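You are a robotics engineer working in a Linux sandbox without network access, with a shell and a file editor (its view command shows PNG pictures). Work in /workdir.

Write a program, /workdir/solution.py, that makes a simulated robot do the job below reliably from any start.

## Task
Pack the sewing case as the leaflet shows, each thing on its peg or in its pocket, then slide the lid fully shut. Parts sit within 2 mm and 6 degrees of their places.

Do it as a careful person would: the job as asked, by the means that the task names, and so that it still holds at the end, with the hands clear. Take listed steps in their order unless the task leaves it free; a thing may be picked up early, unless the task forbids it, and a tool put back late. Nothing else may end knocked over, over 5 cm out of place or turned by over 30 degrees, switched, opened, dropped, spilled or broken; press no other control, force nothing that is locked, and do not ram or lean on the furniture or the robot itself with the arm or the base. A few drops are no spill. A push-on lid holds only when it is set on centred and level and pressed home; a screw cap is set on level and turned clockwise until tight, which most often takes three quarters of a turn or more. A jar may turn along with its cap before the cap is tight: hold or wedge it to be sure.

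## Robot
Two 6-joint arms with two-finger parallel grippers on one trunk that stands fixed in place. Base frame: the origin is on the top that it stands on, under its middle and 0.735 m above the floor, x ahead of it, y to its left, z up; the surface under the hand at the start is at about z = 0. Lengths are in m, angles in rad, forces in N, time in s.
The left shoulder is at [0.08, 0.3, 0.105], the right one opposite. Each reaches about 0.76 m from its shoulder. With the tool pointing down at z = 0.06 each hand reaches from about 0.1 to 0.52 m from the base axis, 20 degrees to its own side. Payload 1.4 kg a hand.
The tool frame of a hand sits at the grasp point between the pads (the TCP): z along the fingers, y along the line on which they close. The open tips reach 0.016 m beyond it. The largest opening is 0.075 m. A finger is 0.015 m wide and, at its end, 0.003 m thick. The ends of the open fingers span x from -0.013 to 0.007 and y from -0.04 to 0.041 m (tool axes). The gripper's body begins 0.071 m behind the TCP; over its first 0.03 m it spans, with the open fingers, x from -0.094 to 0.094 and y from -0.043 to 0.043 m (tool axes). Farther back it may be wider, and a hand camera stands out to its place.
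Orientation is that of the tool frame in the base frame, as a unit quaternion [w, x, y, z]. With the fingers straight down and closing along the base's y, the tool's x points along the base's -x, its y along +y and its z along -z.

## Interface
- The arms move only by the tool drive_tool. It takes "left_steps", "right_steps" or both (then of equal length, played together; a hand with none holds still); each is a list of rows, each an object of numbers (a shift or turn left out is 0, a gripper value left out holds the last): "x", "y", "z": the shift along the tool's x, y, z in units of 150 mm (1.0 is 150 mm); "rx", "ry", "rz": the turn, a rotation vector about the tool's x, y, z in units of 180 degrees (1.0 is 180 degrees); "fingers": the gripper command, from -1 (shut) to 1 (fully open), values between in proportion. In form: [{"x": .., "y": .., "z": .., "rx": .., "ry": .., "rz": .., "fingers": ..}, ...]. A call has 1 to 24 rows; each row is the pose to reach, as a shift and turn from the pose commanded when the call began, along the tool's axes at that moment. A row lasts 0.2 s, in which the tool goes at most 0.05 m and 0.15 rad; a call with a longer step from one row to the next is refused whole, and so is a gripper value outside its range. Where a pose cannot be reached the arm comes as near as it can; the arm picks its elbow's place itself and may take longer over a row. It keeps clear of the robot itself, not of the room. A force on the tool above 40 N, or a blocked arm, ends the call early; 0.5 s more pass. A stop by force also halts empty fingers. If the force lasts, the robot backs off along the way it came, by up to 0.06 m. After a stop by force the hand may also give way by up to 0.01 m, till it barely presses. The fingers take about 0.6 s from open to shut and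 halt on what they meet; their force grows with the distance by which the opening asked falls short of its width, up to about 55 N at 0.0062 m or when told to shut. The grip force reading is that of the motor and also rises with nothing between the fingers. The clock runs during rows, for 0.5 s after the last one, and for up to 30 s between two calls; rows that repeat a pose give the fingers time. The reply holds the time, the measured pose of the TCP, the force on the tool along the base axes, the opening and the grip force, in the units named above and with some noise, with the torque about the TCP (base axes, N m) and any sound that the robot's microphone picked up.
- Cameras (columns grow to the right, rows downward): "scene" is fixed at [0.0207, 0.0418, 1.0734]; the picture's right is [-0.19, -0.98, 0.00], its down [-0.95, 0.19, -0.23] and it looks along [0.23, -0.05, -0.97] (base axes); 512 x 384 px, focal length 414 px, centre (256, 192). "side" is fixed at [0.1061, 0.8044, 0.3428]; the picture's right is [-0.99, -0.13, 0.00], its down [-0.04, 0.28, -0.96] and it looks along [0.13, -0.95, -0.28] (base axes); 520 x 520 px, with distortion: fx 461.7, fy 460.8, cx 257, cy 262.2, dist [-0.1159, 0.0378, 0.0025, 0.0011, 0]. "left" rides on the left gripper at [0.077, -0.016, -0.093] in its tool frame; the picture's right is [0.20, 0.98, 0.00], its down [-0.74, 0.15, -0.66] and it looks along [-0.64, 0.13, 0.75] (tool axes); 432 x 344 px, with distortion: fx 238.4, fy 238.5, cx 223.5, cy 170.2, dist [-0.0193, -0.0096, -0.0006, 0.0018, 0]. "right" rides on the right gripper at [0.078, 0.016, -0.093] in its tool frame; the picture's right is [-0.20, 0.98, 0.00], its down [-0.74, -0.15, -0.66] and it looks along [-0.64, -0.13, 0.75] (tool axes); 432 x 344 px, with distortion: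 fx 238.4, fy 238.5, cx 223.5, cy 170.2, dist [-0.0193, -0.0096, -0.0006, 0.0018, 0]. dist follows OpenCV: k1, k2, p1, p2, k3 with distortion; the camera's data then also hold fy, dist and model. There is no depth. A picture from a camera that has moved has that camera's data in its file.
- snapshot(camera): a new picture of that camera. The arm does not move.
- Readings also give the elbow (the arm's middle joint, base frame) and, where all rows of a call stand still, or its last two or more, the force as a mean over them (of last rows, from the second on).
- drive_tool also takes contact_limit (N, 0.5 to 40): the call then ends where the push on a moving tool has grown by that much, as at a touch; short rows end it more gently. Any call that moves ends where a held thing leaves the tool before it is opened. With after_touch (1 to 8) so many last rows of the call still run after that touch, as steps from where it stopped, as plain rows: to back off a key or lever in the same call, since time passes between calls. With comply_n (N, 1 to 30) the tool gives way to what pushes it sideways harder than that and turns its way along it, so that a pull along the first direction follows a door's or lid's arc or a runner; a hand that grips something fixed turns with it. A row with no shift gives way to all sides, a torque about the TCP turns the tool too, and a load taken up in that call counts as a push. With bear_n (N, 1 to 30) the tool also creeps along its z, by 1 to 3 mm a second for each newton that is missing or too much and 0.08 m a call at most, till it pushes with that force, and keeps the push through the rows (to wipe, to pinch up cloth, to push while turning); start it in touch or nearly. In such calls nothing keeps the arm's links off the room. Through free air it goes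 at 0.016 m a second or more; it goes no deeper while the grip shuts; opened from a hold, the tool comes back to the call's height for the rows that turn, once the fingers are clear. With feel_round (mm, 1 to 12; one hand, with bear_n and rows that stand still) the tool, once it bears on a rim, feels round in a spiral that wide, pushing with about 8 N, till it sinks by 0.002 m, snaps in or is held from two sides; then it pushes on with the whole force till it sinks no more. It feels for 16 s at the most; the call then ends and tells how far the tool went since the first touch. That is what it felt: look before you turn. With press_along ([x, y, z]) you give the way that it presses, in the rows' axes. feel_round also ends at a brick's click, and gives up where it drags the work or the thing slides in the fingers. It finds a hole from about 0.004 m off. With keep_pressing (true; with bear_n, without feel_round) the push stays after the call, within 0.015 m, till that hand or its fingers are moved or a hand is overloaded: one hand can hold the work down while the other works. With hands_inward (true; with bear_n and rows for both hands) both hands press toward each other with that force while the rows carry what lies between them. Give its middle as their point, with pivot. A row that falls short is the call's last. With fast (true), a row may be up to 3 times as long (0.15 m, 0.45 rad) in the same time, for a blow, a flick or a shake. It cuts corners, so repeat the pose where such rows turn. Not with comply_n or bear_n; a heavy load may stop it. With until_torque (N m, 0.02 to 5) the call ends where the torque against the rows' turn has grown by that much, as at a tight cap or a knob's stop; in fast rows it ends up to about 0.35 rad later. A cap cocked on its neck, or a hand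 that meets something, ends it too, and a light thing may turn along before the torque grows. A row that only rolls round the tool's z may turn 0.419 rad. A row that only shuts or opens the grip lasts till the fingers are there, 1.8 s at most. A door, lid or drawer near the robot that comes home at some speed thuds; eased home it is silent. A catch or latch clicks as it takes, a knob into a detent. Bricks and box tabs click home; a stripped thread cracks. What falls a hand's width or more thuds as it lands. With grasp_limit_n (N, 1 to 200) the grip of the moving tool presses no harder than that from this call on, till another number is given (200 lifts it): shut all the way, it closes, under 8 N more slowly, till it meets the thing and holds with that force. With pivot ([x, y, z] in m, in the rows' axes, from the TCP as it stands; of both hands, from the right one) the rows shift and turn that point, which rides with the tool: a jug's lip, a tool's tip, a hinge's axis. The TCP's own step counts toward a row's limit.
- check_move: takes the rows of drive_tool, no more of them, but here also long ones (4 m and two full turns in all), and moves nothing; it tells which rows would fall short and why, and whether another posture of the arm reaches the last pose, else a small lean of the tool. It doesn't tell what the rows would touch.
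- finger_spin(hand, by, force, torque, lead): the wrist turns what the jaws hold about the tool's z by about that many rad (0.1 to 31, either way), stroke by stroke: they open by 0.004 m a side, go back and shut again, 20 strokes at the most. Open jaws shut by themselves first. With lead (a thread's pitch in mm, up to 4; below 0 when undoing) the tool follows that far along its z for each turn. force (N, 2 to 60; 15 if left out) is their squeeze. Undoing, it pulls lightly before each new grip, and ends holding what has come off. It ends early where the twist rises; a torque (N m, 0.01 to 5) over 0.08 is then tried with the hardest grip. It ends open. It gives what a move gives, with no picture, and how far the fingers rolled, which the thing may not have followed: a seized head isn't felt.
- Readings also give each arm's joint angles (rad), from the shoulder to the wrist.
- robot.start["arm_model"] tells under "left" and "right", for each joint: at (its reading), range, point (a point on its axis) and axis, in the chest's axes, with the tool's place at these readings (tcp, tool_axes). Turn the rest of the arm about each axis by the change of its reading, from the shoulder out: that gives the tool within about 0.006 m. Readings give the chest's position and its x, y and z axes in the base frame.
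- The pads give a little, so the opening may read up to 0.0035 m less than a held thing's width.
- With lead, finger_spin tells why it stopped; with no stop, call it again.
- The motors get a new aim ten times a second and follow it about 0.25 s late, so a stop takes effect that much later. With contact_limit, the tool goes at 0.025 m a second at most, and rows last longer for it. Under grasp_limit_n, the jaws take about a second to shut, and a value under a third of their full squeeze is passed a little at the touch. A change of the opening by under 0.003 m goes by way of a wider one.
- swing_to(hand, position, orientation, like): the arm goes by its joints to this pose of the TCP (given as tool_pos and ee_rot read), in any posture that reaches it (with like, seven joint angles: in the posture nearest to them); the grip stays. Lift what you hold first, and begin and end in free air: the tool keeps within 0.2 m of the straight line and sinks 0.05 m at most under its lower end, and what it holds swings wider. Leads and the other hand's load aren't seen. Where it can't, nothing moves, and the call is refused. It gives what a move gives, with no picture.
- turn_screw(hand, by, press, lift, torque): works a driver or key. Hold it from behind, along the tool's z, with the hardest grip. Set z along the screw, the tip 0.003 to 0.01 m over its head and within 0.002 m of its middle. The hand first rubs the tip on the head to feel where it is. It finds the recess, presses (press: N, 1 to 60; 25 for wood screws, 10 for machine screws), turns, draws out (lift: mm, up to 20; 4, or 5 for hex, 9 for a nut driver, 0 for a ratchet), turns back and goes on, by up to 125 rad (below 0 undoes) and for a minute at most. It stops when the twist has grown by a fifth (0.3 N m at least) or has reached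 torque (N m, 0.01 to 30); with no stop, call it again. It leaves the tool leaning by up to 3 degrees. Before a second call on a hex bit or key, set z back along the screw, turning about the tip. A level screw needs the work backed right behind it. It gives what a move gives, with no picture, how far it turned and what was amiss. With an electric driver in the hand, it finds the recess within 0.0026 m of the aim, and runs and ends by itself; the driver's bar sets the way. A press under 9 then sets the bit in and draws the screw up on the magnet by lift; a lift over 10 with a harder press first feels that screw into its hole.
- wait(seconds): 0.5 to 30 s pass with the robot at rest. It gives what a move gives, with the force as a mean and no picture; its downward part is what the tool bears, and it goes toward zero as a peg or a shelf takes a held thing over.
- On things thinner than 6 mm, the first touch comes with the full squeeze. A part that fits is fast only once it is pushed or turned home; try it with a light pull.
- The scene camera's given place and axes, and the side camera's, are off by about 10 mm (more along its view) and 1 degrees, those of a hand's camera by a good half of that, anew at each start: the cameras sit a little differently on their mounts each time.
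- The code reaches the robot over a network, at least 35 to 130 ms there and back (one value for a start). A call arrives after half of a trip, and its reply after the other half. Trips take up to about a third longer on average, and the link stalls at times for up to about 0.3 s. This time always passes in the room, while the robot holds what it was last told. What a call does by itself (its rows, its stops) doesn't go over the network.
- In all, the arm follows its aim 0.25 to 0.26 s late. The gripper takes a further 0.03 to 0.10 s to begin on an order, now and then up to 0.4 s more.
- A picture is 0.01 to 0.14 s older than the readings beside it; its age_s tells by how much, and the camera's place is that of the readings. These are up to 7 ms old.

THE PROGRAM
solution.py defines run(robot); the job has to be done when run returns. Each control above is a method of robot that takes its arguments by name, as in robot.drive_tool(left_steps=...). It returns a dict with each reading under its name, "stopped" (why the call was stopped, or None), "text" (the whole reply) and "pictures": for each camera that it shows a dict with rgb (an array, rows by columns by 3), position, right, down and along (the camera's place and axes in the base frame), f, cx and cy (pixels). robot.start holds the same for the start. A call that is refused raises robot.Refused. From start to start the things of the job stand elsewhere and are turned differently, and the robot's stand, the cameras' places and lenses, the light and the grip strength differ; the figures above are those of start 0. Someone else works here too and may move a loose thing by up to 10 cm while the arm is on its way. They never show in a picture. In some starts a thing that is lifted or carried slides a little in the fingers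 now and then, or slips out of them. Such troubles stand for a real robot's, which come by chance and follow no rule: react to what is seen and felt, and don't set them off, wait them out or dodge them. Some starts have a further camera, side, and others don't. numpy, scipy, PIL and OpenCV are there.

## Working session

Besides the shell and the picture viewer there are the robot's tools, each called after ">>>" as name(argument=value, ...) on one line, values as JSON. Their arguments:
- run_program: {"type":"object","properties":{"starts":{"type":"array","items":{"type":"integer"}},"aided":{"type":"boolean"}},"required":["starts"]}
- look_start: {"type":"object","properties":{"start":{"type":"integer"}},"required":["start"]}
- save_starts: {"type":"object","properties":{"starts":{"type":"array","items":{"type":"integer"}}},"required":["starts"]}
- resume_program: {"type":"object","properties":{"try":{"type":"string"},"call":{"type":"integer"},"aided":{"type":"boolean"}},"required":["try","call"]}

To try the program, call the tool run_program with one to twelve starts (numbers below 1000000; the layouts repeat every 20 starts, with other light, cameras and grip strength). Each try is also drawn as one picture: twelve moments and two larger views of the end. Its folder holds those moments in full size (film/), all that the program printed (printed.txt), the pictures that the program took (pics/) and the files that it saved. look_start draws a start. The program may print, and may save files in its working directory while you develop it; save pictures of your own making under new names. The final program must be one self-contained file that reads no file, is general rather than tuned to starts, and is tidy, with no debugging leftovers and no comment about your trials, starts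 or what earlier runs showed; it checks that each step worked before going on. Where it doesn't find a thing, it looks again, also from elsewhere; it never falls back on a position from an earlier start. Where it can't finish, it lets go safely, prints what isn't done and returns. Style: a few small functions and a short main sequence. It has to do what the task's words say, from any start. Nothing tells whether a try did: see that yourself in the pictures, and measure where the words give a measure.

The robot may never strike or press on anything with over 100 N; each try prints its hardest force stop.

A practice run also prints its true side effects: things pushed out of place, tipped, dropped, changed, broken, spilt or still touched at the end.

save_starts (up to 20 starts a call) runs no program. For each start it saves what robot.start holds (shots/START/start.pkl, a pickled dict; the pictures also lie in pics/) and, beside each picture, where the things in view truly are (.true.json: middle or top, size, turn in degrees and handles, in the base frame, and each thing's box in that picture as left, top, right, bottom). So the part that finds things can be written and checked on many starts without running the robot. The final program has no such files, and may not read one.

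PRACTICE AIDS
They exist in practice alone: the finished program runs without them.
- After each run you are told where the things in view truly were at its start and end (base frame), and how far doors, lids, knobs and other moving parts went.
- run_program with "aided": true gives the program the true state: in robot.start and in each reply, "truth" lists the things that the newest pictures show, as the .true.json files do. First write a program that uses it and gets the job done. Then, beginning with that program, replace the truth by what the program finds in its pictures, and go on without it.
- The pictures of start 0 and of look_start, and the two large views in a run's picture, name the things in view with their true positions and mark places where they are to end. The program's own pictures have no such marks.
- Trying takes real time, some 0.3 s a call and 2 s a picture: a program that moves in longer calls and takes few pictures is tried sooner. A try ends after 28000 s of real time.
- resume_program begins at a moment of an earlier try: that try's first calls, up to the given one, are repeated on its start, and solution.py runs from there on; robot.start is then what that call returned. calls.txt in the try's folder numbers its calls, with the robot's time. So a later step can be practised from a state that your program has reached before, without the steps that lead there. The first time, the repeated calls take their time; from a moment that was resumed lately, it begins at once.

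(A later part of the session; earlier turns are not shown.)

```bash
cd /workdir && cat src/a_geo.py src/b_models.py
```

```text
"""Pack the sewing case in the leaflet's order and slide its lid shut.

The scene camera only says roughly where things are.  All fine work goes by the hand cameras:
models of the fingers, the case and the parts are fitted to the edges in their pictures, so a
held part is measured against its place in one and the same picture.
"""
from dataclasses import dataclass
from itertools import product
from operator import itemgetter

import cv2
import numpy as np
from numpy.linalg import inv, norm
from scipy.spatial import ConvexHull
from scipy.spatial.distance import cdist
from scipy.spatial.transform import Rotation

MM = 0.001
DEG = np.pi / 180
X, Y, Z = np.eye(3)
first = itemgetter(0)


class Trouble(Exception):
    """A step did not work."""


class Lost(Exception):
    """The job cannot go on."""


# ---------------------------------------------------------------- poses

def mm(*values):
    return np.array(values) * MM


def rot(vector):
    return cv2.Rodrigues(np.asarray(vector, float))[0]


def rotvec(pose):
    return Rotation.from_matrix(pose[..., :3, :3]).as_rotvec()


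def frame(position=(0, 0, 0), axes=np.eye(3)):
    pose = np.eye(4)
    pose[:3, :3], pose[:3, 3] = axes, position
    return pose


def turn(vector):
    return frame(axes=rot(vector))


def raised(pose, height):
    return frame(Z * height) @ pose


def apply(pose, points):
    return points @ pose[:3, :3].T + pose[:3, 3]


def unit(vectors):
    return vectors / (norm(vectors, axis=-1, keepdims=True) + 1e-12)


def between(a, b):
    """The shortest turn that takes direction a to direction b, as a rotation vector."""
    axis = np.cross(a, b)
    return unit(axis) * np.arctan2(norm(axis), a @ b)


def tilt(pose):
    return norm(between(pose[:3, 2], Z))


def apart(a, b):
    """The distance between two poses as seen from above."""
    return norm(a[..., :2, 3] - b[..., :2, 3], axis=-1)


def blend(a, b, share):
    step = inv(a) @ b
    return a @ frame(step[:3, 3] * share, rot(rotvec(step) * share))


def heading(vector):
    return np.arctan2(vector[..., 1], vector[..., 0])


def wrap(angle, period=2 * np.pi):
    return (angle + period / 2) % period - period / 2


def lattice(*axes):
    return np.stack(np.meshgrid(*axes, indexing="ij"), -1)


# ---------------------------------------------------------------- what things look like

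# Palest and fullest colour as log(red / green) and log(blue / green), the tolerance on these,
# and the range of log brightness.
MATERIALS = {
    "finger": ((0, 0), (0.01, -0.01), 0.07, (2.5, 4.5)),
    "china": ((-0.03, 0.04), (0, -0.02), 0.07, (4.6, 6.0)),
    "glare": ((0, 0.02), (-0.2, -0.12), 0.08, (5.0, 6.0)),
    "mat": ((-0.20, -0.09), (-0.42, -0.13), 0.06, (3.3, 5.0)),
    "green": ((-0.24, -0.22), (-0.45, -0.36), 0.07, (3.4, 5.0)),
    "blue": ((-0.12, 0.28), (-0.38, 0.62), 0.14, (3.2, 5.0)),
    "red": ((0.48, 0), (1.25, -0.12), 0.13, (3.0, 5.0)),
    "yellow": ((0.08, -0.45), (0.22, -1.35), 0.09, (3.7, 5.6)),
    "gold": ((0.08, -0.50), (0.36, -1.25), 0.16, (3.3, 5.5)),
    "wax": ((0.31, -0.52), (0.48, -1.15), 0.09, (3.6, 5.2)),
    "pine": ((0.11, -0.13), (0.24, -0.31), 0.08, (3.9, 5.5)),
    "lid": ((0.15, -0.22), (0.21, -0.29), 0.05, (4.35, 5.3)),
    "felt": ((0.06, -0.12), (0.11, -0.19), 0.05, (3.9, 5.2)),
    "walnut": ((0.23, -0.17), (0.40, -0.38), 0.06, (3.0, 4.4)),
    "hollow": ((0.17, -0.12), (0.34, -0.34), 0.09, (2.0, 4.1)),
}
NAMES = [None, *MATERIALS]
GREYS = ("finger", "china")     # these look much like the table
GLOSSY = ("green", "gold", "yellow")


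class Solid:
    """A convex piece of one material, its corners given in mm.  Untraced ones only hide others."""

    def __init__(self, material, corners, traced=True):
        hull = ConvexHull(np.asarray(corners, float) * MM)
        self.material, self.corners, self.traced = NAMES.index(material), hull.points, traced
        self.planes = np.unique(hull.equations.round(6), axis=0).astype(np.float32)


def block(material, xs, ys, zs, traced=True):
    return Solid(material, list(product(xs, ys, zs)), traced)


def lathe(material, profile, at=(0, 0)):
    """A turned piece about z; the profile lists (radius, height)."""
    ring = 1.003 * np.exp(2j * np.pi * np.arange(32) / 32)
    return Solid(material, [(at[0] + r * p.real, at[1] + r * p.imag, z) for r, z in profile for p in ring])


def octagon(material, profile):
    """An eight-sided piece along x; the profile lists (half width, x)."""
    ring = np.exp(2j * np.pi * (np.arange(8) + 0.5) / 8) / np.cos(np.pi / 8)
    return Solid(material, [(x, r * p.real, r * p.imag) for r, x in profile for p in ring])


def bevelled(material, half, bevel):
    return Solid(material, [signs * (np.array(half) - bevel + bevel * axis)
                            for signs in product((1, -1), repeat=3) for axis in np.eye(3)])


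def reel(colour):
    return [lathe("pine", [(14.5, -15), (15, -14.5), (15, -11.5)]), lathe(colour, [(14.55, -11.5), (14.55, 12.6)]),
            lathe("pine", [(15, 12.6), (15, 14.5), (14.5, 15)]), lathe(colour, [(11.95, 14), (11.95, 15.1)]),
            lathe("pine", [(5, 14), (5, 15.12)])]


def open_case():
    solids = [block("felt", (-107, 107), (-74.8, 74.8), (13.79, 13.8)),
              lathe("hollow", [(26.35, 13), (26.35, 13.82)], (62, 22)),
              lathe("hollow", [(22.35, 13), (22.35, 13.82)], (-64, -28)),
              block("hollow", (-22.4, 22.4), (-14.35, 2.35), (13, 13.82)),
              block("hollow", (-6.5, 78.5), (-54.35, -37.65), (13, 13.82)),
              lathe("pine", [(7.3, 13.8), (6.25, 26.6), (4.2, 30)], (20, 40)),
              block("walnut", (-115, -107.02), (-83, 83), (0, 58)),
              block("walnut", (107.02, 115), (-83, 83), (0, 46.8))]
    for colour, at in (("red", (-72, 36)), ("blue", (-22, 36))):
        solids += [lathe(colour, [(17.25, 13), (17.25, 14.3)], at), lathe("pine", [(3.1, 14), (3.1, 32), (2, 34)], at)]
    for side in (1, -1):
        solids += [block("walnut", (-115, 115), (side * 74.82, side * 83), (0, 46.8)),
                   block("walnut", (-115, 115), (side * 79, side * 83), (46.8, 52.6)),
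                   block("walnut", (-115, 85), (side * 74.82, side * 83), (52.6, 58))]
    return solids


# A finger's cross sections in the tool frame: z, the span in x, and in y outward from the pad.
FINGER = np.array([(14.4, -5, 7.15, 0, 2.9), (-11.7, -27.7, 6.9, 0.85, 7.8), (-50, -63.3, 7.05, 3.57, 23.6)])


def gripper(opening):
    pad = opening / MM / 2
    solids = [block("finger", (-60, 8), (pad - 38, pad + 20), (-60, -90), False),
              block("finger", (-80, 7), (-48, 48), (-68, -100), False)]
    for side in (1, -1):
        tip, middle, root = ([(x, side * (pad + y), z) for x in (x0, x1) for y in (y0, y1)]
                             for z, x0, x1, y0, y1 in FINGER)
        solids += [Solid("finger", tip + middle), Solid("finger", middle + root),
                   block("finger", (-60, 7.5), (side * (pad + 3), side * (pad + 24)), (-49, -68), False)]
    return solids


@dataclass(eq=False)
class Thing:
    """Lengths are in mm.  The origin is a part's middle, the lid's knob, or the case's foot."""
    name: str
    solids: list
    size: tuple
    mark: tuple             # the material looked for first, where it is on the thing, and how wide
    rests: tuple            # ways to lie: the axis that points up, and the headings to try, in degrees
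    is_round: bool = False
    seat: tuple = None      # where its origin belongs in the case
    stroke: float = 8       # how far it goes down between meeting its peg or pocket and sitting
    faintness: float = 1    # its scores are multiplied by this
    pinch: float = 0        # how far above its origin the fingers take it

    @property
    def half(self):
        return mm(*self.size) / 2

    @property
    def corners(self):
        return np.vstack([solid.corners for solid in self.solids])


STANDING = (Z, [0])
TOPPLED = (Y, range(0, 360, 30))
HALF_TURN = range(0, 180, 15)
CASE = Thing("case", open_case(), (230, 166, 0), ("blue", (-22, 36, 14), 30), ((Z, range(0, 360, 10)),))
LID = Thing("lid", [block("lid", (-111, 111), (-78.6, 78.6), (-15, -10.1)),
                    lathe("walnut", [(10.2, -10.1), (10.2, 8.5), (8.7, 10.1)])],
            (20, 20, 30), ("lid", (0, 0, -10), 150), ((Z, HALF_TURN),), True, (4, 0, 61.8), pinch=2)
PARTS = [
    Thing("red reel", reel("red"), (30, 30, 30), ("red", (0, 0, 0), 28), (STANDING, TOPPLED),
          True, (-72, 36, 29.3), stroke=20, pinch=6),
    Thing("blue reel", reel("blue"), (30, 30, 30), ("blue", (0, 0, 0), 28), (STANDING, TOPPLED),
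          True, (-22, 36, 29.3), stroke=20, pinch=6),
    Thing("thimble", [lathe("china", [(10.1, -12), (9.75, -7.6)]), lathe("blue", [(9.78, -7.6), (9.5, -4)]),
                      lathe("china", [(9.52, -4), (8.4, 9.3), (6.4, 12)])],
          (20, 20, 24), ("blue", (0, 0, -6), 10), (STANDING, TOPPLED), True, (20, 40, 25.8), stroke=16, pinch=3),
    Thing("tape", [lathe("yellow", [(20.7, -11), (22, -9.7), (22, 9.3), (20.7, 10.6)]),
                   lathe("china", [(7.95, 10), (7.95, 11.1)])],
          (44, 44, 22), ("yellow", (0, 0, 0), 40), (STANDING, TOPPLED), True, (-64, -28, 17), pinch=6),
    Thing("pincushion", [lathe("pine", [(25.5, -16.5), (26, -16), (26, 1), (25.3, 1.65)]),
                         lathe("red", [(23.3, 1.65), (23.6, 5.65), (20.6, 10.65), (11, 16)])],
          (52, 52, 33), ("red", (0, 0, 10), 42), (STANDING, TOPPLED), True, (62, 22, 22.5), pinch=0),
    Thing("wax", [bevelled("wax", (22, 8, 14), 1.2)], (44, 16, 28), ("wax", (0, 0, 0), 24),
          ((Z, HALF_TURN), (Y, HALF_TURN), (X, HALF_TURN)), False, (0, -6, 20), pinch=5),
    Thing("needle case", [octagon("gold", [(7.93, -3.1), (7.93, 3.1)])]
          + [octagon("green", [(7.9, end * 3.1), (7.9, end * 41.2), (7.1, end * 42)]) for end in (1, -1)],
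          (84, 16, 16), ("gold", (0, 0, 4), 8), ((Z, range(0, 180, 10)),), False, (36, -46, 14),
          pinch=4, faintness=1.25),
]
```

```bash
cd /workdir && cat src/c_fit.py src/d_find.py
```

```text
# ---------------------------------------------------------------- fitting models to pictures

def colour_code(rgb):
    """Log brightness and two log colour ratios, which shade hardly changes."""
    r, g, b = np.moveaxis(np.log(np.maximum(rgb, 0) + 6.0), -1, 0)
    return np.stack([(r + g + b) / 3, r - g, b - g], -1)


def likeness(code, material):
    """How much colours look like a material, from 0 to 1."""
    pale, full, tolerance, brightness = MATERIALS[NAMES[material]]
    span, offset = np.subtract(full, pale), code[..., 1:] - pale
    offset = offset - np.clip(offset @ span / (span @ span), 0, 1)[..., None] * span
    shade = code[..., 0] - np.clip(code[..., 0], *brightness)
    return 1 / (1 + ((offset ** 2).sum(-1) / tolerance ** 2 + (shade / 0.25) ** 2) / 3) ** 2


def white_balance(picture):
    """Gains that make the bright, nearly grey parts of a picture grey."""
    code = colour_code(cv2.blur(np.asarray(picture["rgb"], np.float32), (3, 3))).reshape(-1, 3)
    grey = code[norm(code[:, 1:] - [0.05, -0.07], axis=1) < 0.2]
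    _, red, blue = np.median(grey[grey[:, 0] >= np.median(grey[:, 0])], axis=0)
    return np.exp([-red, 0, -blue])


def in_front(corners, near=0.012):
    """The corners of that part of a convex solid which lies in front of the camera."""
    front = corners[:, 2] > near
    if front.all() or len(corners) > 16:
        return corners[front]
    a, b = corners[front][:, None], corners[~front][None]
    cuts = a + (b - a) * (a[..., 2:] - near) / (a[..., 2:] - b[..., 2:])
    return np.vstack([corners[front], cuts.reshape(-1, 3)])


def materials_of(solids):
    return np.array([solid.material if solid else 0 for solid in solids.ravel()], int).reshape(solids.shape)


class View:
    """A picture freed of lens distortion and colour cast.  A body is a pair (solids, pose)."""

    def __init__(self, picture, gains, pose=None, blockers=()):
        self.focal = np.array([picture["f"], picture.get("fy", picture["f"])])
        self.centre = np.array([picture["cx"], picture["cy"]]) - 0.5
        self.rgb = np.asarray(picture["rgb"], np.float32) * np.float32(gains)
        self.size = np.array(self.rgb.shape[1::-1])
        self.lens = np.diag([*self.focal, 1.0])
        self.lens[:2, 2] = self.centre
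        if picture.get("dist") is not None:
            maps = cv2.initUndistortRectifyMap(self.lens, np.asarray(picture["dist"], float), None, self.lens,
                                               self.rgb.shape[1::-1], cv2.CV_32FC1)
            self.rgb = cv2.remap(self.rgb, *maps, cv2.INTER_CUBIC, borderMode=cv2.BORDER_REPLICATE)
        if pose is None:
            axes = np.array([picture["right"], picture["down"], picture["along"]]).T
            pose = frame(picture["position"], rot(rotvec(axes)))
        self.pose, self.back, self.blockers = pose, inv(pose), list(blockers)
        self.code, self.maps = colour_code(cv2.GaussianBlur(self.rgb, (0, 0), 0.6)), {}

    def flatten(self, local):
        return local[..., :2] / np.maximum(local[..., 2:], MM) * self.focal + self.centre

    def project(self, points):
        return self.flatten(apply(self.back, points))

    def rays(self, pixels):
        return np.concatenate([(pixels - self.centre) / self.focal, np.ones_like(pixels[..., :1])], -1)

    def shows(self, pixels, border=3):
        return ((pixels >= border) & (pixels <= self.size - 1 - border)).all(-1)

    def sample(self, pixels, material=None):
        """The colours at an array of pixels, or their likeness to a material."""
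        if material and material not in self.maps:
            self.maps[material] = likeness(self.code, material).astype(np.float32)
        return cv2.remap(self.maps.get(material, self.rgb), pixels.astype(np.float32), None,
                         cv2.INTER_LINEAR, borderMode=cv2.BORDER_REPLICATE)

    def cast(self, bodies, pixels):
        """The solid that each pixel should show (or None), and its depth."""
        rays = self.rays(pixels).astype(np.float32)
        depth, seen = np.full(len(rays), np.inf), np.full(len(rays), None)
        for solids, pose in [*bodies, *self.blockers]:
            local = self.back @ pose
            back = inv(local).astype(np.float32)
            for solid in solids:
                corners = self.flatten(in_front(apply(local, solid.corners)))
                low, high = corners.min(0, initial=np.inf), corners.max(0, initial=-np.inf)
                near = np.flatnonzero(((pixels >= low) & (pixels <= high)).all(1))
                if len(near):
                    slope = rays[near] @ (solid.planes[:, :3] @ back[:3, :3]).T + np.float32(1e-12)
                    cross = -(solid.planes @ back[:, 3]) / slope
                    enter = np.where(slope < 0, cross, 0).max(1)
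                    hit = (enter < np.where(slope > 0, cross, np.inf).min(1)) & (enter < depth[near])
                    depth[near[hit]], seen[near[hit]] = enter[hit], solid
        return seen, depth

    def match(self, solids, pose, shifts, others=()):
        """Shift a body to where its colours suit the picture best; returns a score and the pose."""
        corners = in_front(apply(self.back @ pose, np.vstack([solid.corners for solid in solids])))
        box = np.clip(self.flatten(corners), 0, self.size - 1)
        if len(box) < 3 or np.ptp(box, axis=0).min() < 2:
            return 0.0, pose
        margin = 0.2 * np.ptp(box, axis=0).min() + 1
        pixels = lattice(*np.linspace(box.min(0) - margin, box.max(0) + margin, 30).T).reshape(-1, 2)
        pixels = pixels[self.shows(pixels, 0)]
        seen, depth = self.cast([(solids, pose), *others], pixels)
        own, around = np.array([solid in solids and solid.traced for solid in seen]), np.isinf(depth)
        if own.sum() < 20:
            return 0.0, pose
        depth[around] = depth[own][cdist(pixels[around], pixels[own]).argmin(1)]
        points = np.float32(self.rays(pixels) * depth[:, None]) + np.float32(shifts @ self.pose[:3, :3])[:, None]
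        moved = cv2.perspectiveTransform(points, np.c_[self.lens, np.zeros(3)])
        labels = materials_of(seen) * own
        materials, counts = np.unique(labels[own], return_counts=True)
        scores = []
        for material, count in zip(materials, counts):
            signs = (labels == material) / count - around * 0.7 / max(around.sum(), count)
            scores.append(self.sample(moved, material) @ signs)
        scores = np.average(scores, axis=0, weights=counts ** 0.3)
        return scores.max(), frame(shifts[scores.argmax()]) @ pose

    def outline(self, solid, pose, spacing):
        """Points along a solid's silhouette, with the outward normals in the picture."""
        corners = in_front(apply(self.back @ pose, solid.corners))
        if len(corners) < 3:
            return np.zeros((0, 3)), np.zeros((0, 2))
        order = cv2.convexHull(self.flatten(corners).astype(np.float32), returnPoints=False)[:, 0]
        ring = corners[np.r_[order, order[0]]]
        steps = np.diff(self.flatten(ring), axis=0)
        run = np.r_[0, np.cumsum(norm(steps, axis=1))]
        marks = np.arange(spacing / 2, run[-1], spacing)
        side = np.searchsorted(run, marks) - 1
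        share = ((marks - run[side]) / np.diff(run)[side])[:, None]
        a, b = (1 - share) / ring[side, 2:], share / ring[side + 1, 2:]
        points = (a * ring[side] + b * ring[side + 1]) / (a + b)
        keep = self.shows(self.flatten(points))
        return apply(self.pose, points[keep]), unit(steps[side[keep]][:, ::-1] * [1, -1])

    def edges(self, solids, pose, others=(), spacing=2.5):
        """A body's visible edges: points in its frame, normals, materials within and beyond."""
        traced = [solid for solid in solids if solid.traced]
        lines = [self.outline(solid, pose, spacing) for solid in traced]
        owner = np.repeat(np.array(traced), [len(points) for points, _ in lines])
        points, normals = (np.concatenate(column) for column in zip(*lines))
        probes = self.project(points) + np.array([-1.6, -0.3, 0.5, 1.6])[:, None, None] * normals
        seen = self.cast([(solids, pose), *others], probes.reshape(-1, 2))[0].reshape(4, -1)
        deep, within, beyond, far = materials_of(seen)
        keep = (seen[1] == owner) & (deep == within) & (beyond == far) & (within != beyond)
        beyond = beyond * np.array([solid in solids for solid in seen[2]], bool)
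        return apply(inv(pose), points[keep]), normals[keep], within[keep], beyond[keep]

    def steps_across(self, pixels, normals, within, beyond, reach):
        """The three likeliest edges on a line across each expected one: offsets and strengths."""
        line = pixels[:, None] + np.arange(-reach - 2, reach + 3)[:, None] * normals[:, None]
        along = (normals[:, ::-1] * [1, -1])[:, None]
        rgb = sum(self.sample(line + k * along) for k in (-1, 0, 1)) / 3
        change = rgb[:, 3:-1] - rgb[:, 1:-3]
        slope = norm(change - 0.5 * change.mean(-1, keepdims=True), axis=-1)
        strength = np.tanh(slope / ((rgb[:, 4:] + rgb[:, :-4]).mean(-1) / 2 + 15) / 0.12)
        code = colour_code(rgb)
        for material in set(within) | set(beyond) - {0}:
            rows = within == material
            like = likeness(code[rows], material)
            glare = likeness(code[rows], NAMES.index("glare")) * (NAMES[material] in GLOSSY)
            strength[rows] *= 0.1 + 0.9 * np.maximum(like, 0.6 * glare)[:, :-4]
            strength[rows] *= 1 - (0.5 if NAMES[material] in GREYS else 0.85) * like[:, 4:]
            rows = beyond == material
            strength[rows] *= 0.3 + 0.7 * likeness(code[rows, 4:], material)
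        left, mid, right = slope[:, :-2], slope[:, 1:-1], slope[:, 2:]
        strength = strength[:, 1:-1] * ((mid >= left) & (mid > right))
        offsets = np.clip((right - left) / (2 * (2 * mid - left - right) + 1e-6), -0.5, 0.5)
        best = np.argsort(-strength, axis=1)[:, :3]
        return np.take_along_axis(offsets, best, 1) + best - (reach - 1), np.take_along_axis(strength, best, 1)

    def fit(self, solids, guess, slack, others=(), axes=np.eye(3)):
        """Draw a body onto the picture's edges; returns a score and the pose.

        The slack tells how far off the guess may be, in mm along and degrees about the axes."""
        pose, score = guess, 0.0
        spring = np.kron(np.eye(2), axes.T) / (np.repeat([MM, DEG], 3) * slack)[:, None]
        for reach, tolerance in ((10, 5), (7, 2.5), (5, 1.4), (3, 0.9)):
            points, normals, within, beyond = self.edges(solids, pose, others)
            if len(points) < 12:
                return 0.0, guess
            pixels = self.project(apply(pose, points))
            offsets, strengths = self.steps_across(pixels, normals, within, beyond, reach)
            for _ in range(4):
                local = apply(self.back @ pose, points)
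                misses = offsets - ((self.flatten(local) - pixels) * normals).sum(1, keepdims=True)
                weights = strengths / (1 + (misses / tolerance) ** 2) ** 2
                miss, weight = misses[np.arange(len(misses)), weights.argmax(1)], weights.max(1)
                pull = normals * self.focal / local[:, 2:]
                pull = np.c_[pull, -(pull * local[:, :2]).sum(1) / local[:, 2]] @ self.back[:3, :3]
                slopes = np.c_[pull, np.cross(points @ pose[:3, :3].T, pull)]
                drift = np.r_[pose[:3, 3] - guess[:3, 3], rotvec(pose @ inv(guess))]
                step = np.linalg.solve(slopes.T * weight @ slopes + spring.T @ spring,
                                       slopes.T @ (weight * miss) - spring.T @ spring @ drift)
                pose, score = frame(pose[:3, 3] + step[:3], rot(step[3:]) @ pose[:3, :3]), weight.mean()
        return score, pose


# ---------------------------------------------------------------- finding things

CELL = 2 * MM
TABLE = lattice(np.arange(0.04, 0.62, CELL), np.arange(-0.56, 0.56, CELL), [0.0])[:, :, 0]
MAT_TOP = 6 * MM
SURE, FOUND, TRACKED = 0.55, 0.46, 0.38     # scores: beyond doubt, enough anywhere, enough where expected


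def square(radius, count, axes=(X, Y)):
    steps = np.linspace(-radius, radius, count)
    return lattice(steps, steps).reshape(-1, 2) @ np.array(axes)


def from_above(view, material, height):
    """A material's likeness over the table's cells at some height."""
    pixels = view.project(TABLE + Z * height)
    return view.sample(pixels, NAMES.index(material)) * view.shows(pixels, 0)


def patches(view, mark, height, region, count):
    """The places in a region of the table that look most like a thing's mark."""
    material, _, width = mark
    plan, size = from_above(view, material, height), int(width * MM / CELL) | 1
    contrast = (cv2.blur(plan, (size, size)) - 0.8 * cv2.blur(plan, (2 * size + 7,) * 2)) * region
    for _ in range(count):
        cell = np.unravel_index(contrast.argmax(), contrast.shape)
        if contrast[cell] < 0.04:
            return
        yield TABLE[cell] + Z * height
        cv2.circle(contrast, (int(cell[1]), int(cell[0])), size + 10, 0, -1)


def resting(thing, up, angle, floor):
    """A thing's pose over the origin with one of its axes up."""
    return frame(Z * (floor + thing.half @ up), rot(Z * angle * DEG) @ rot(between(up, Z)))


def candidates(view, thing, region, others=(), floor=4 * MM, mark=None):
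    """Poses at which a thing's colours suit the picture, with their scores, the best first."""
    mark = mark or thing.mark
    shifts, found = square(max(8, 0.4 * mark[2]) * MM, 9), []
    for place in patches(view, mark, floor + thing.half[2] + mark[1][2] * MM, region, 3):
        for up, angles in thing.rests:
            for angle in angles:
                pose = resting(thing, up, angle, floor)
                pose[:2, 3] = (place - apply(pose, mm(*mark[1])))[:2]
                found.append(view.match(thing.solids, pose, shifts, others))
    return sorted(found, key=first, reverse=True)


def measure(view, thing, guess, shifts, slack, others=(), axes=np.eye(3)):
    """A thing's exact pose near a guess, with a score from its edges and its colours."""
    pose = view.match(thing.solids, guess, shifts, others)[1]
    sharpness, pose = view.fit(thing.solids, pose, slack, others, axes)
    colour = max(0, view.match(thing.solids, pose, square(0, 1), others)[0])
    return np.sqrt(sharpness * colour) * thing.faintness, pose


def refine(view, thing, guess, radius, others=()):
    """Measure a thing that rests on the table or in the case."""
    if thing in PARTS:
        return measure(view, thing, guess, square(radius, 13), (8, 8, 3, 10, 10, 20), others)
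    found = [(0.0, guess)]
    for reach in (radius, 8 * MM):
        shifts = np.vstack([square(reach, 11) + Z * height for height in mm(-7, 0, 7)])
        found.append(measure(view, thing, found[-1][1], shifts, (10, 10, 5, 4, 4, 6), others))
    return max(found, key=first)


def refine_held(view, thing, tool, hold):
    """Measure a thing in the fingers, where it may have slid or swung; gives its pose in the tool frame."""
    across = hold[1, :3] * [1, 1, 0] if thing.is_round else np.round(hold[1, :3] * 0.7)
    hold = frame(hold[:3, 3] * [1, 0, 1], rot(between(hold[:3, :3] @ across, Y)) @ hold[:3, :3])
    found = []
    for swing in np.array([0, 12, -12, 25, -25, 45, -45]) * DEG:
        guess = tool @ frame(PINCH, rot(Y * swing)) @ frame(-PINCH) @ hold
        shifts = square((12 if swing else 3) * MM, 13, tool[:3, [0, 2]].T)
        found.append(measure(view, thing, guess, shifts, (4, 0.7, 4, 1.5, 5, 10 if thing is LID else 1.5),
                             axes=tool[:3, :3]))
        if found[0][0] > SURE:
            break
    score, pose = max(found, key=first)
    return score, inv(tool) @ pose


def visible_share(view, thing, pose, others):
    points = lattice(*np.linspace(thing.corners.min(0), thing.corners.max(0), 7)[1:-1].T).reshape(-1, 3)
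    pixels = view.project(apply(pose, points))
    seen, depth = view.cast([(thing.solids, pose), *others], pixels)
    own = np.array([solid in thing.solids for solid in seen]) | (depth > apply(view.back @ pose, points)[:, 2])
    return np.mean(own & view.shows(pixels))


def search(view, thing, region, others=(), floor=4 * MM):
    """The best pose for a thing anywhere in a region of the table, with its score."""
    poses = [pose for score, pose in candidates(view, thing, region, others, floor) if score > 0.15]
    poses = [pose for pose in poses if tilt(pose) < DEG][:3] + [pose for pose in poses if tilt(pose) > DEG][:3]
    found = [refine(view, thing, pose, 0.06 * thing.size[0] * MM, others) for pose in poses]
    least = 0.8 if thing in PARTS else 0.35
    return max([pair for pair in found if visible_share(view, thing, pair[1], others) > least],
               key=first, default=(0.0, None))


def mat_bounds(view):
    """The near right and far left corners of the cutting mat."""
    green = from_above(view, "mat", MAT_TOP) > 0.6
    rows, columns = np.flatnonzero(green.sum(1) > 40), np.flatnonzero(green.sum(0) > 15)
    if not len(rows) or not len(columns):
        raise Trouble("the mat is not in sight")
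    return TABLE[rows[0], columns[0], :2], TABLE[rows[-1], columns[-1], :2]


def camera_mount(picture, gains, tool, opening):
    """Where a hand's camera truly sits in the tool frame, told from the fingers in its picture."""
    view, fingers, slack = View(picture, gains), gripper(opening), (8, 8, 8, 0.3, 0.3, 0.3)
    fits = [view.fit(fingers, frame(shift) @ tool, slack) for shift in square(10 * MM, 5, view.back[:2, :3])]
    pose = max(fits, key=first)[1]
    score, pose = view.fit(fingers, frame(pose[:3, 3], tool[:3, :3]), slack)
    return score, inv(pose) @ view.pose
```

```bash
cd /workdir && cat src/e_arm.py src/f_plan.py
```

```text
# ---------------------------------------------------------------- the arms

JOINTS = [0, 1, 3, 4, 5, 6]
NIMBLE = [1, 3, 4]                                  # shoulder and wrist: they make the finest steps
DEAD_BAND = np.array([5, 14, 9, 9, 8, 8]) * 0.001   # how far friction lets each joint lag, in rad
DOWN = np.diag([-1.0, 1.0, -1.0])
FULL_OPENING = 0.075
TRAVEL_HEIGHT = 0.112


def pointing(yaw, lean=0.0):
    """Tool axes with the fingers down, the camera facing yaw, and the tips leaning that way."""
    return rot(Z * yaw) @ rot(-Y * lean) @ DOWN


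def spaced(corners):
    """Poses a row's length apart on straight lines through the corners, and a rest at the end."""
    steps = inv(corners[:-1]) @ np.array(corners[1:])
    lengths = np.maximum(norm(steps[:, :3, 3], axis=1) / 0.04, norm(rotvec(steps), axis=1) / 0.145) + 1e-9
    run = np.r_[0, lengths.cumsum()]
    marks = np.interp(np.linspace(0, run[-1], int(run[-1]) + 2)[1:-1], run, range(len(run)))
    return [blend(corners[int(mark)], corners[int(mark) + 1], mark % 1) for mark in marks] + [corners[-1]] * 2


class Chain:
    """An arm's kinematics: a turret, three joints in one plane, a sideways joint and a roll."""

    def __init__(self, model, chest):
        self.rest, self.limits = np.array(model["at"])[JOINTS], np.array(model["range"])[JOINTS].T
        self.points, self.axes = np.array(model["point"])[JOINTS] + chest, unit(np.array(model["axis"])[JOINTS])
        self.tool = frame(np.add(model["tcp"], chest), rot(rotvec(np.array(model["tool_axes"]).T)))
        wrist = self.points[4] + self.axes[4] * (self.axes[4] @ (self.points[5] - self.points[4]))
        self.wrist, self.base = apply(inv(self.tool), wrist), self.points[0] * [1, 1, 0]
        self.links = norm(np.diff([*self.points[1:4], wrist], axis=0), axis=1)
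        self.signs = np.sign((self.axes * [Z, Y, Y, Y, self.tool[:3, 0], self.tool[:3, 2]]).sum(1))
        self.zero = self.rest - self.signs * self.posture(self.tool)
        self.skew = np.eye(4)   # from the tool frame that the motors tell to the true one

    def bearing(self, position):
        return heading(position - self.base)

    def forward(self, angles):
        """The tool's pose, and how its place changes with each joint."""
        pose, points, axes = np.eye(4), [], []
        for point, axis, angle in zip(self.points, self.axes, angles - self.rest):
            points.append(apply(pose, point))
            axes.append(pose[:3, :3] @ axis)
            swing = rot(axis * angle)
            pose = pose @ frame(point - swing @ point, swing)
        pose = pose @ self.tool @ self.skew
        return pose, np.cross(axes, pose[:3, 3] - points).T

    def within_limits(self, angles, margin):
        return self.forward(np.clip(angles, self.limits[0] + margin, self.limits[1] - margin))[0]

    def posture(self, poses):
        x, y, z = np.moveaxis(poses[..., :3, :3], -1, 0)
        wrist = poses[..., :3, :3] @ self.wrist + poses[..., :3, 3] - self.base
        out = unit(wrist * [1, 1, 0])
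        side, (upper, fore, last) = np.cross(Z, out), self.links
        pitch = np.arctan2(-z[..., 2], (z * out).sum(-1))
        far = (wrist * out).sum(-1) - norm((self.points[1] - self.base)[:2]) - last * np.cos(pitch)
        high = wrist[..., 2] - self.points[1, 2] + last * np.sin(pitch)
        elbow = np.arccos(np.clip((far ** 2 + high ** 2 - upper ** 2 - fore ** 2) / (2 * upper * fore), -1, 1))
        shoulder = np.arctan2(-high, far) - np.arctan2(fore * np.sin(elbow), upper + fore * np.cos(elbow))
        return np.stack([heading(out), shoulder, elbow, pitch - shoulder - elbow, -np.arcsin((z * side).sum(-1)),
                         np.arctan2((x * side).sum(-1), (y * side).sum(-1))], -1)

    def angles(self, poses):
        return self.zero + self.signs * self.posture(poses @ self.skew.T)

    def margin(self, poses):
        """The least distance of a joint from its end at these poses; below 0 they are out of reach."""
        angles = self.angles(poses)
        return np.minimum(angles - self.limits[0] - [0, 0, 0.3, 0, 0, 0], self.limits[1] - angles).min(-1)

    def eased(self, pose):
        """The pose with the tool leaning outward just enough for the arm to reach it."""
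        across = rot(Z * self.bearing(pose[:3, 3])) @ -Y
        trials = np.array([frame(pose[:3, 3], rot(across * lean * DEG) @ pose[:3, :3]) for lean in range(0, 80, 2)])
        trials = trials[self.margin(trials) > 0.025]
        if not len(trials):
            raise Trouble("a pose is out of reach")
        return trials[0]


class Arm:
    """One arm with its gripper and camera."""

    def __init__(self, robot, name):
        self.robot, self.name, self.reply = robot, name, robot.start
        self.chain = Chain(robot.start["arm_model"][name], robot.start["chest position"])
        self.gains = white_balance(robot.start["pictures"][name])
        self.mount = camera_mount(robot.start["pictures"][name], self.gains, self.pose, self.opening)
        self.load, self.hold = None, None   # the thing in the fingers and its pose in the tool frame
        self.resync()

    @property
    def pose(self):
        axes = Rotation.from_quat(np.roll(self.reply[self.name + "_ee_rot"], -1)).as_matrix()
        return frame(self.reply[self.name + "_tool_pos"], axes) @ self.chain.skew

    @property
    def aim(self):
        return self.order @ self.chain.skew

    @property
    def opening(self):
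        return self.reply[self.name + "_grip_width"]

    def look(self):
        picture = self.robot.snapshot(camera=self.name)["pictures"][self.name]
        return View(picture, self.gains, self.pose @ self.mount[1], [(gripper(self.opening), self.pose)])

    def resync(self):
        """Order a known pose, since rows count from the ordered one."""
        self.order = self.chain.within_limits(self.chain.angles(self.pose), 0.03) @ self.chain.skew.T
        try:
            self.reply = self.robot.swing_to(
                hand=self.name, position=self.order[:3, 3].tolist(),
                orientation=np.roll(Rotation.from_matrix(self.order[:3, :3]).as_quat(), 1).tolist())
        except self.robot.Refused:
            self.order = self.pose @ self.chain.skew.T

    def rows(self, poses, opening=None):
        steps = inv(self.order) @ np.array(poses) @ self.chain.skew.T
        values = np.c_[steps[:, :3, 3] / 0.15, rotvec(steps) / np.pi]
        if opening is not None:
            values = np.c_[values, np.full(len(steps), min(1, 2 * opening / FULL_OPENING - 1))]
        keys = ("x", "y", "z", "rx", "ry", "rz", "fingers")
        return {self.name + "_steps": [dict(zip(keys, row)) for row in values.round(7).tolist()]}

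    def can_travel(self, goal):
        try:
            return "fall short" not in self.robot.check_move(**self.rows(sum(self.route(goal), [])[1:]))["text"]
        except (self.robot.Refused, Trouble):
            return False

    def play(self, poses, opening=None, **options):
        """Drive through the poses, one a row."""
        for begin in range(0, len(poses), 24):
            batch = poses[begin:begin + 24]
            self.reply = self.robot.drive_tool(**self.rows(batch, opening), **options)
            self.order = batch[-1] @ self.chain.skew.T
            reason = self.reply["stopped"] or "out of reach" in self.reply["text"] and "out of reach"
            if reason:
                self.resync()
                raise Trouble(f"the {self.name} arm stopped: {reason}")

    def follow(self, corners, opening=None):
        """Drive along straight lines through the corners, each of which takes at least a row."""
        poses = [pose for pair in zip([self.aim] + corners, corners) for pose in spaced(pair)[:-1]]
        self.play(poses + poses[-1:], opening)

    def route(self, goal):
        """Three lists of corners: up, over everything on the table, and down to the goal."""
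        chain, legs = self.chain, []
        for end in (self.aim, goal):
            rise, out = max(0, TRAVEL_HEIGHT - end[2, 3]), (end[:3, 3] - chain.base) * [1, 1, 0]
            shifts = [Z * rise * share for share in (0, 0.33, 0.67, 1)]
            shifts.append(Z * rise + unit(out) * max(0, 0.18 - norm(out)))
            legs.append([chain.eased(frame(shift) @ end) for shift in shifts])
        tops = np.array([leg[-1] for leg in legs])
        across = [chain.forward(angles)[0] for angles in np.linspace(*chain.angles(tops), 12)]
        across = [chain.eased(raised(pose, z - pose[2, 3])) for pose, z in zip(across, np.linspace(*tops[:, 2, 3], 12))]
        return [[self.aim] + legs[0][1:4], legs[0][3:] + across[1:-1] + legs[1][:2:-1], legs[1][3::-1]]

    def travel(self, goal, opening=None):
        self.play([pose for leg in self.route(goal) for pose in spaced(leg)], opening)

    def glide(self, goal, speed=0.05):
        """Go straight from where the tool is, leading each joint by the lag of its friction."""
        begin = self.pose
        count = int(norm(goal[:3, 3] - begin[:3, 3]) / (0.2 * speed)) + 2
        angles = self.chain.angles(np.array([blend(begin, goal, share) for share in np.linspace(0, 1, count)]))
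        lead = 0.8 * DEAD_BAND * np.tanh(np.diff(angles, axis=0) * count / 0.004)
        self.follow([self.chain.within_limits(row, 0.004) for row in angles[1:] + lead])

    def settle(self, goal, tolerance):
        """Bring the tool to a pose near by, ending with small steps of the nimble joints."""
        for attempt in range(10):
            miss, twist = goal[:3, 3] - self.pose[:3, 3], norm(rotvec(inv(goal) @ self.pose))
            if attempt < 3 and (norm(miss) > 3 * MM or twist > DEG):
                self.glide(goal)
            elif norm(miss) > tolerance:
                angles, change = self.chain.angles(self.pose), np.zeros(6)
                change[NIMBLE] = np.linalg.solve(self.chain.forward(angles)[1][:, NIMBLE], miss).clip(-0.02, 0.02)
                self.follow([self.chain.within_limits(angles + change + 0.8 * DEAD_BAND * np.tanh(change / 0.001), 0.004)])
            else:
                return

    def grip(self, opening, force=200):
        self.play([self.aim] * 6, opening, grasp_limit_n=force)


# ---------------------------------------------------------------- choosing grips

PINCH = mm(0, 0, 9)     # the middle of the pads' ends in the tool frame
HOVER = 55 * MM
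WIDE, NARROW = 16 * MM, 6 * MM    # how much wider than a thing the fingers open to take it and to let go
LEANS = np.array([0, 10, 20, 30, 38, -10, -20, -30, -38]) * DEG
ALL_ROUND = np.arange(0, 360, 15) * DEG


def hand_spheres(opening):
    """Middles and radii of balls that outline the fingers, the gripper's body, camera and wrist."""
    sections = [[np.interp(-z, -FINGER[:, 0], column) for column in FINGER.T] for z in np.linspace(14.4, -50, 12)]
    fingers = [(x, side * (opening / MM / 2 + y), z) for z, x0, x1, y0, y1 in sections
               for x, y in ((x0, y0), (x0, y1), (x1, y0), (x1, y1), ((x0 + x1) / 2, y1)) for side in (1, -1)]
    groups = [(fingers, 1), (lattice(np.linspace(-84, 0, 7), np.linspace(-36, 36, 6), [-76]), 10),
              (lattice([72, 86], np.linspace(-30, 30, 5), [-89]), 10), (lattice([96], [-26, 0, 26], [-108]), 14),
              (lattice([-44], [0], [-120, -160, -200]), 42)]
    return (np.vstack([np.reshape(points, (-1, 3)) for points, _ in groups]) * MM,
            np.concatenate([np.full(np.size(points) // 3, radius) for points, radius in groups]) * MM)


def boxes(thing, pose):
    """A thing as obstacles: (pose, half size, radius of the upright edges)."""
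    if thing in PARTS:
        return [(pose, thing.half, thing.half[0] * thing.is_round)]
    spans = [(solid.corners.min(0), solid.corners.max(0)) for solid in thing.solids
             if NAMES[solid.material] in ("walnut", "pine", "lid")]
    return [(pose @ frame((low + high) / 2), (high - low) / 2, 0) for low, high in spans]


def distance(points, obstacles):
    """How far points are from the nearest obstacle."""
    least, flat = np.full(points.size // 3, 1.0), np.float32(points.reshape(-1, 3))
    for pose, half, radius in obstacles:
        x, y, z = (np.abs(apply(np.float32(inv(pose)), flat)) - np.float32(half - [radius, radius, 0])).T
        side = np.hypot(x.clip(0), y.clip(0)) + np.maximum(x, y).clip(None, 0) - radius
        least = np.minimum(least, np.hypot(side.clip(0), z.clip(0)) + np.maximum(side, z).clip(None, 0))
    return least.reshape(points.shape[:-1])


def awkwardness(arm, poses, opening, obstacles, rise):
    """A cost for each tool pose, from which the tool must also rise; infinite if it cannot be had."""
    margin = np.minimum(arm.chain.margin(poses), arm.chain.margin(raised(poses, rise)))
    cost, usable = np.full(margin.shape, np.inf), margin > 0.02
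    points, radii = hand_spheres(opening)
    points = points @ poses[usable][:, :3, :3].transpose(0, 2, 1) + poses[usable][:, None, :3, 3]
    gaps = np.minimum(distance(points, obstacles), points[..., 2] + 5 * MM) - radii
    gap = (gaps - 2 * MM * (radii > MM)).min(1, initial=1)
    roll = arm.chain.angles(poses[usable])[:, 5]
    cost[usable] = np.where(gap > -MM, 6 * np.exp(-gap / (3 * MM)), np.inf)
    cost[usable] += 3 * np.exp(-margin[usable] / 0.05) + 0.1 * roll ** 2
    return cost


def is_toppled(thing, pose):
    return len(thing.rests) > 1 and tilt(pose) > 50 * DEG


def grips(thing, pose):
    """Ways to take a thing where it lies: tool poses in its frame, and the width between the pads."""
    up, height = pose[2, :3], thing.pinch * MM
    if is_toppled(thing, pose):
        up = unit(up * [1, 1, 0]) if thing.is_round else np.round(up * 0.7)
        stance, yaws = np.array([Z, np.cross(up, Z), up]).T, (0, np.pi)
        height = max(0, 12 * MM - norm(thing.half * up))
    else:
        stance, yaws = np.eye(3), ALL_ROUND if thing.is_round else (0, np.pi)
    ways = [frame(axes=stance) @ frame(Z * height, pointing(yaw, lean)) @ frame(-PINCH)
            for lean in LEANS for yaw in yaws]
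    return np.reshape(ways, (len(LEANS), -1, 4, 4)), 2 * norm(thing.half * stance[:, 1])


def seats(thing, case):
    """All poses in which a thing counts as in its place."""
    yaws = ALL_ROUND if thing.is_round and thing is not LID else (0, np.pi)
    return np.array([case @ frame(mm(*thing.seat), rot(Z * yaw)) for yaw in yaws])


def placings(part, case, hold):
    """Tool poses that put a held part into its place, or as deep as the fingertips allow."""
    poses = seats(part, case) @ inv(hold)
    tips = (poses @ [[-0.006, 0.007], [0, 0], [0.016, 0.016], [1, 1]])[:, 2].min(1)
    poses[:, 2, 3] += (apply(case, mm(*part.seat[:2], 14.5))[2] - tips).clip(0)
    return poses
```

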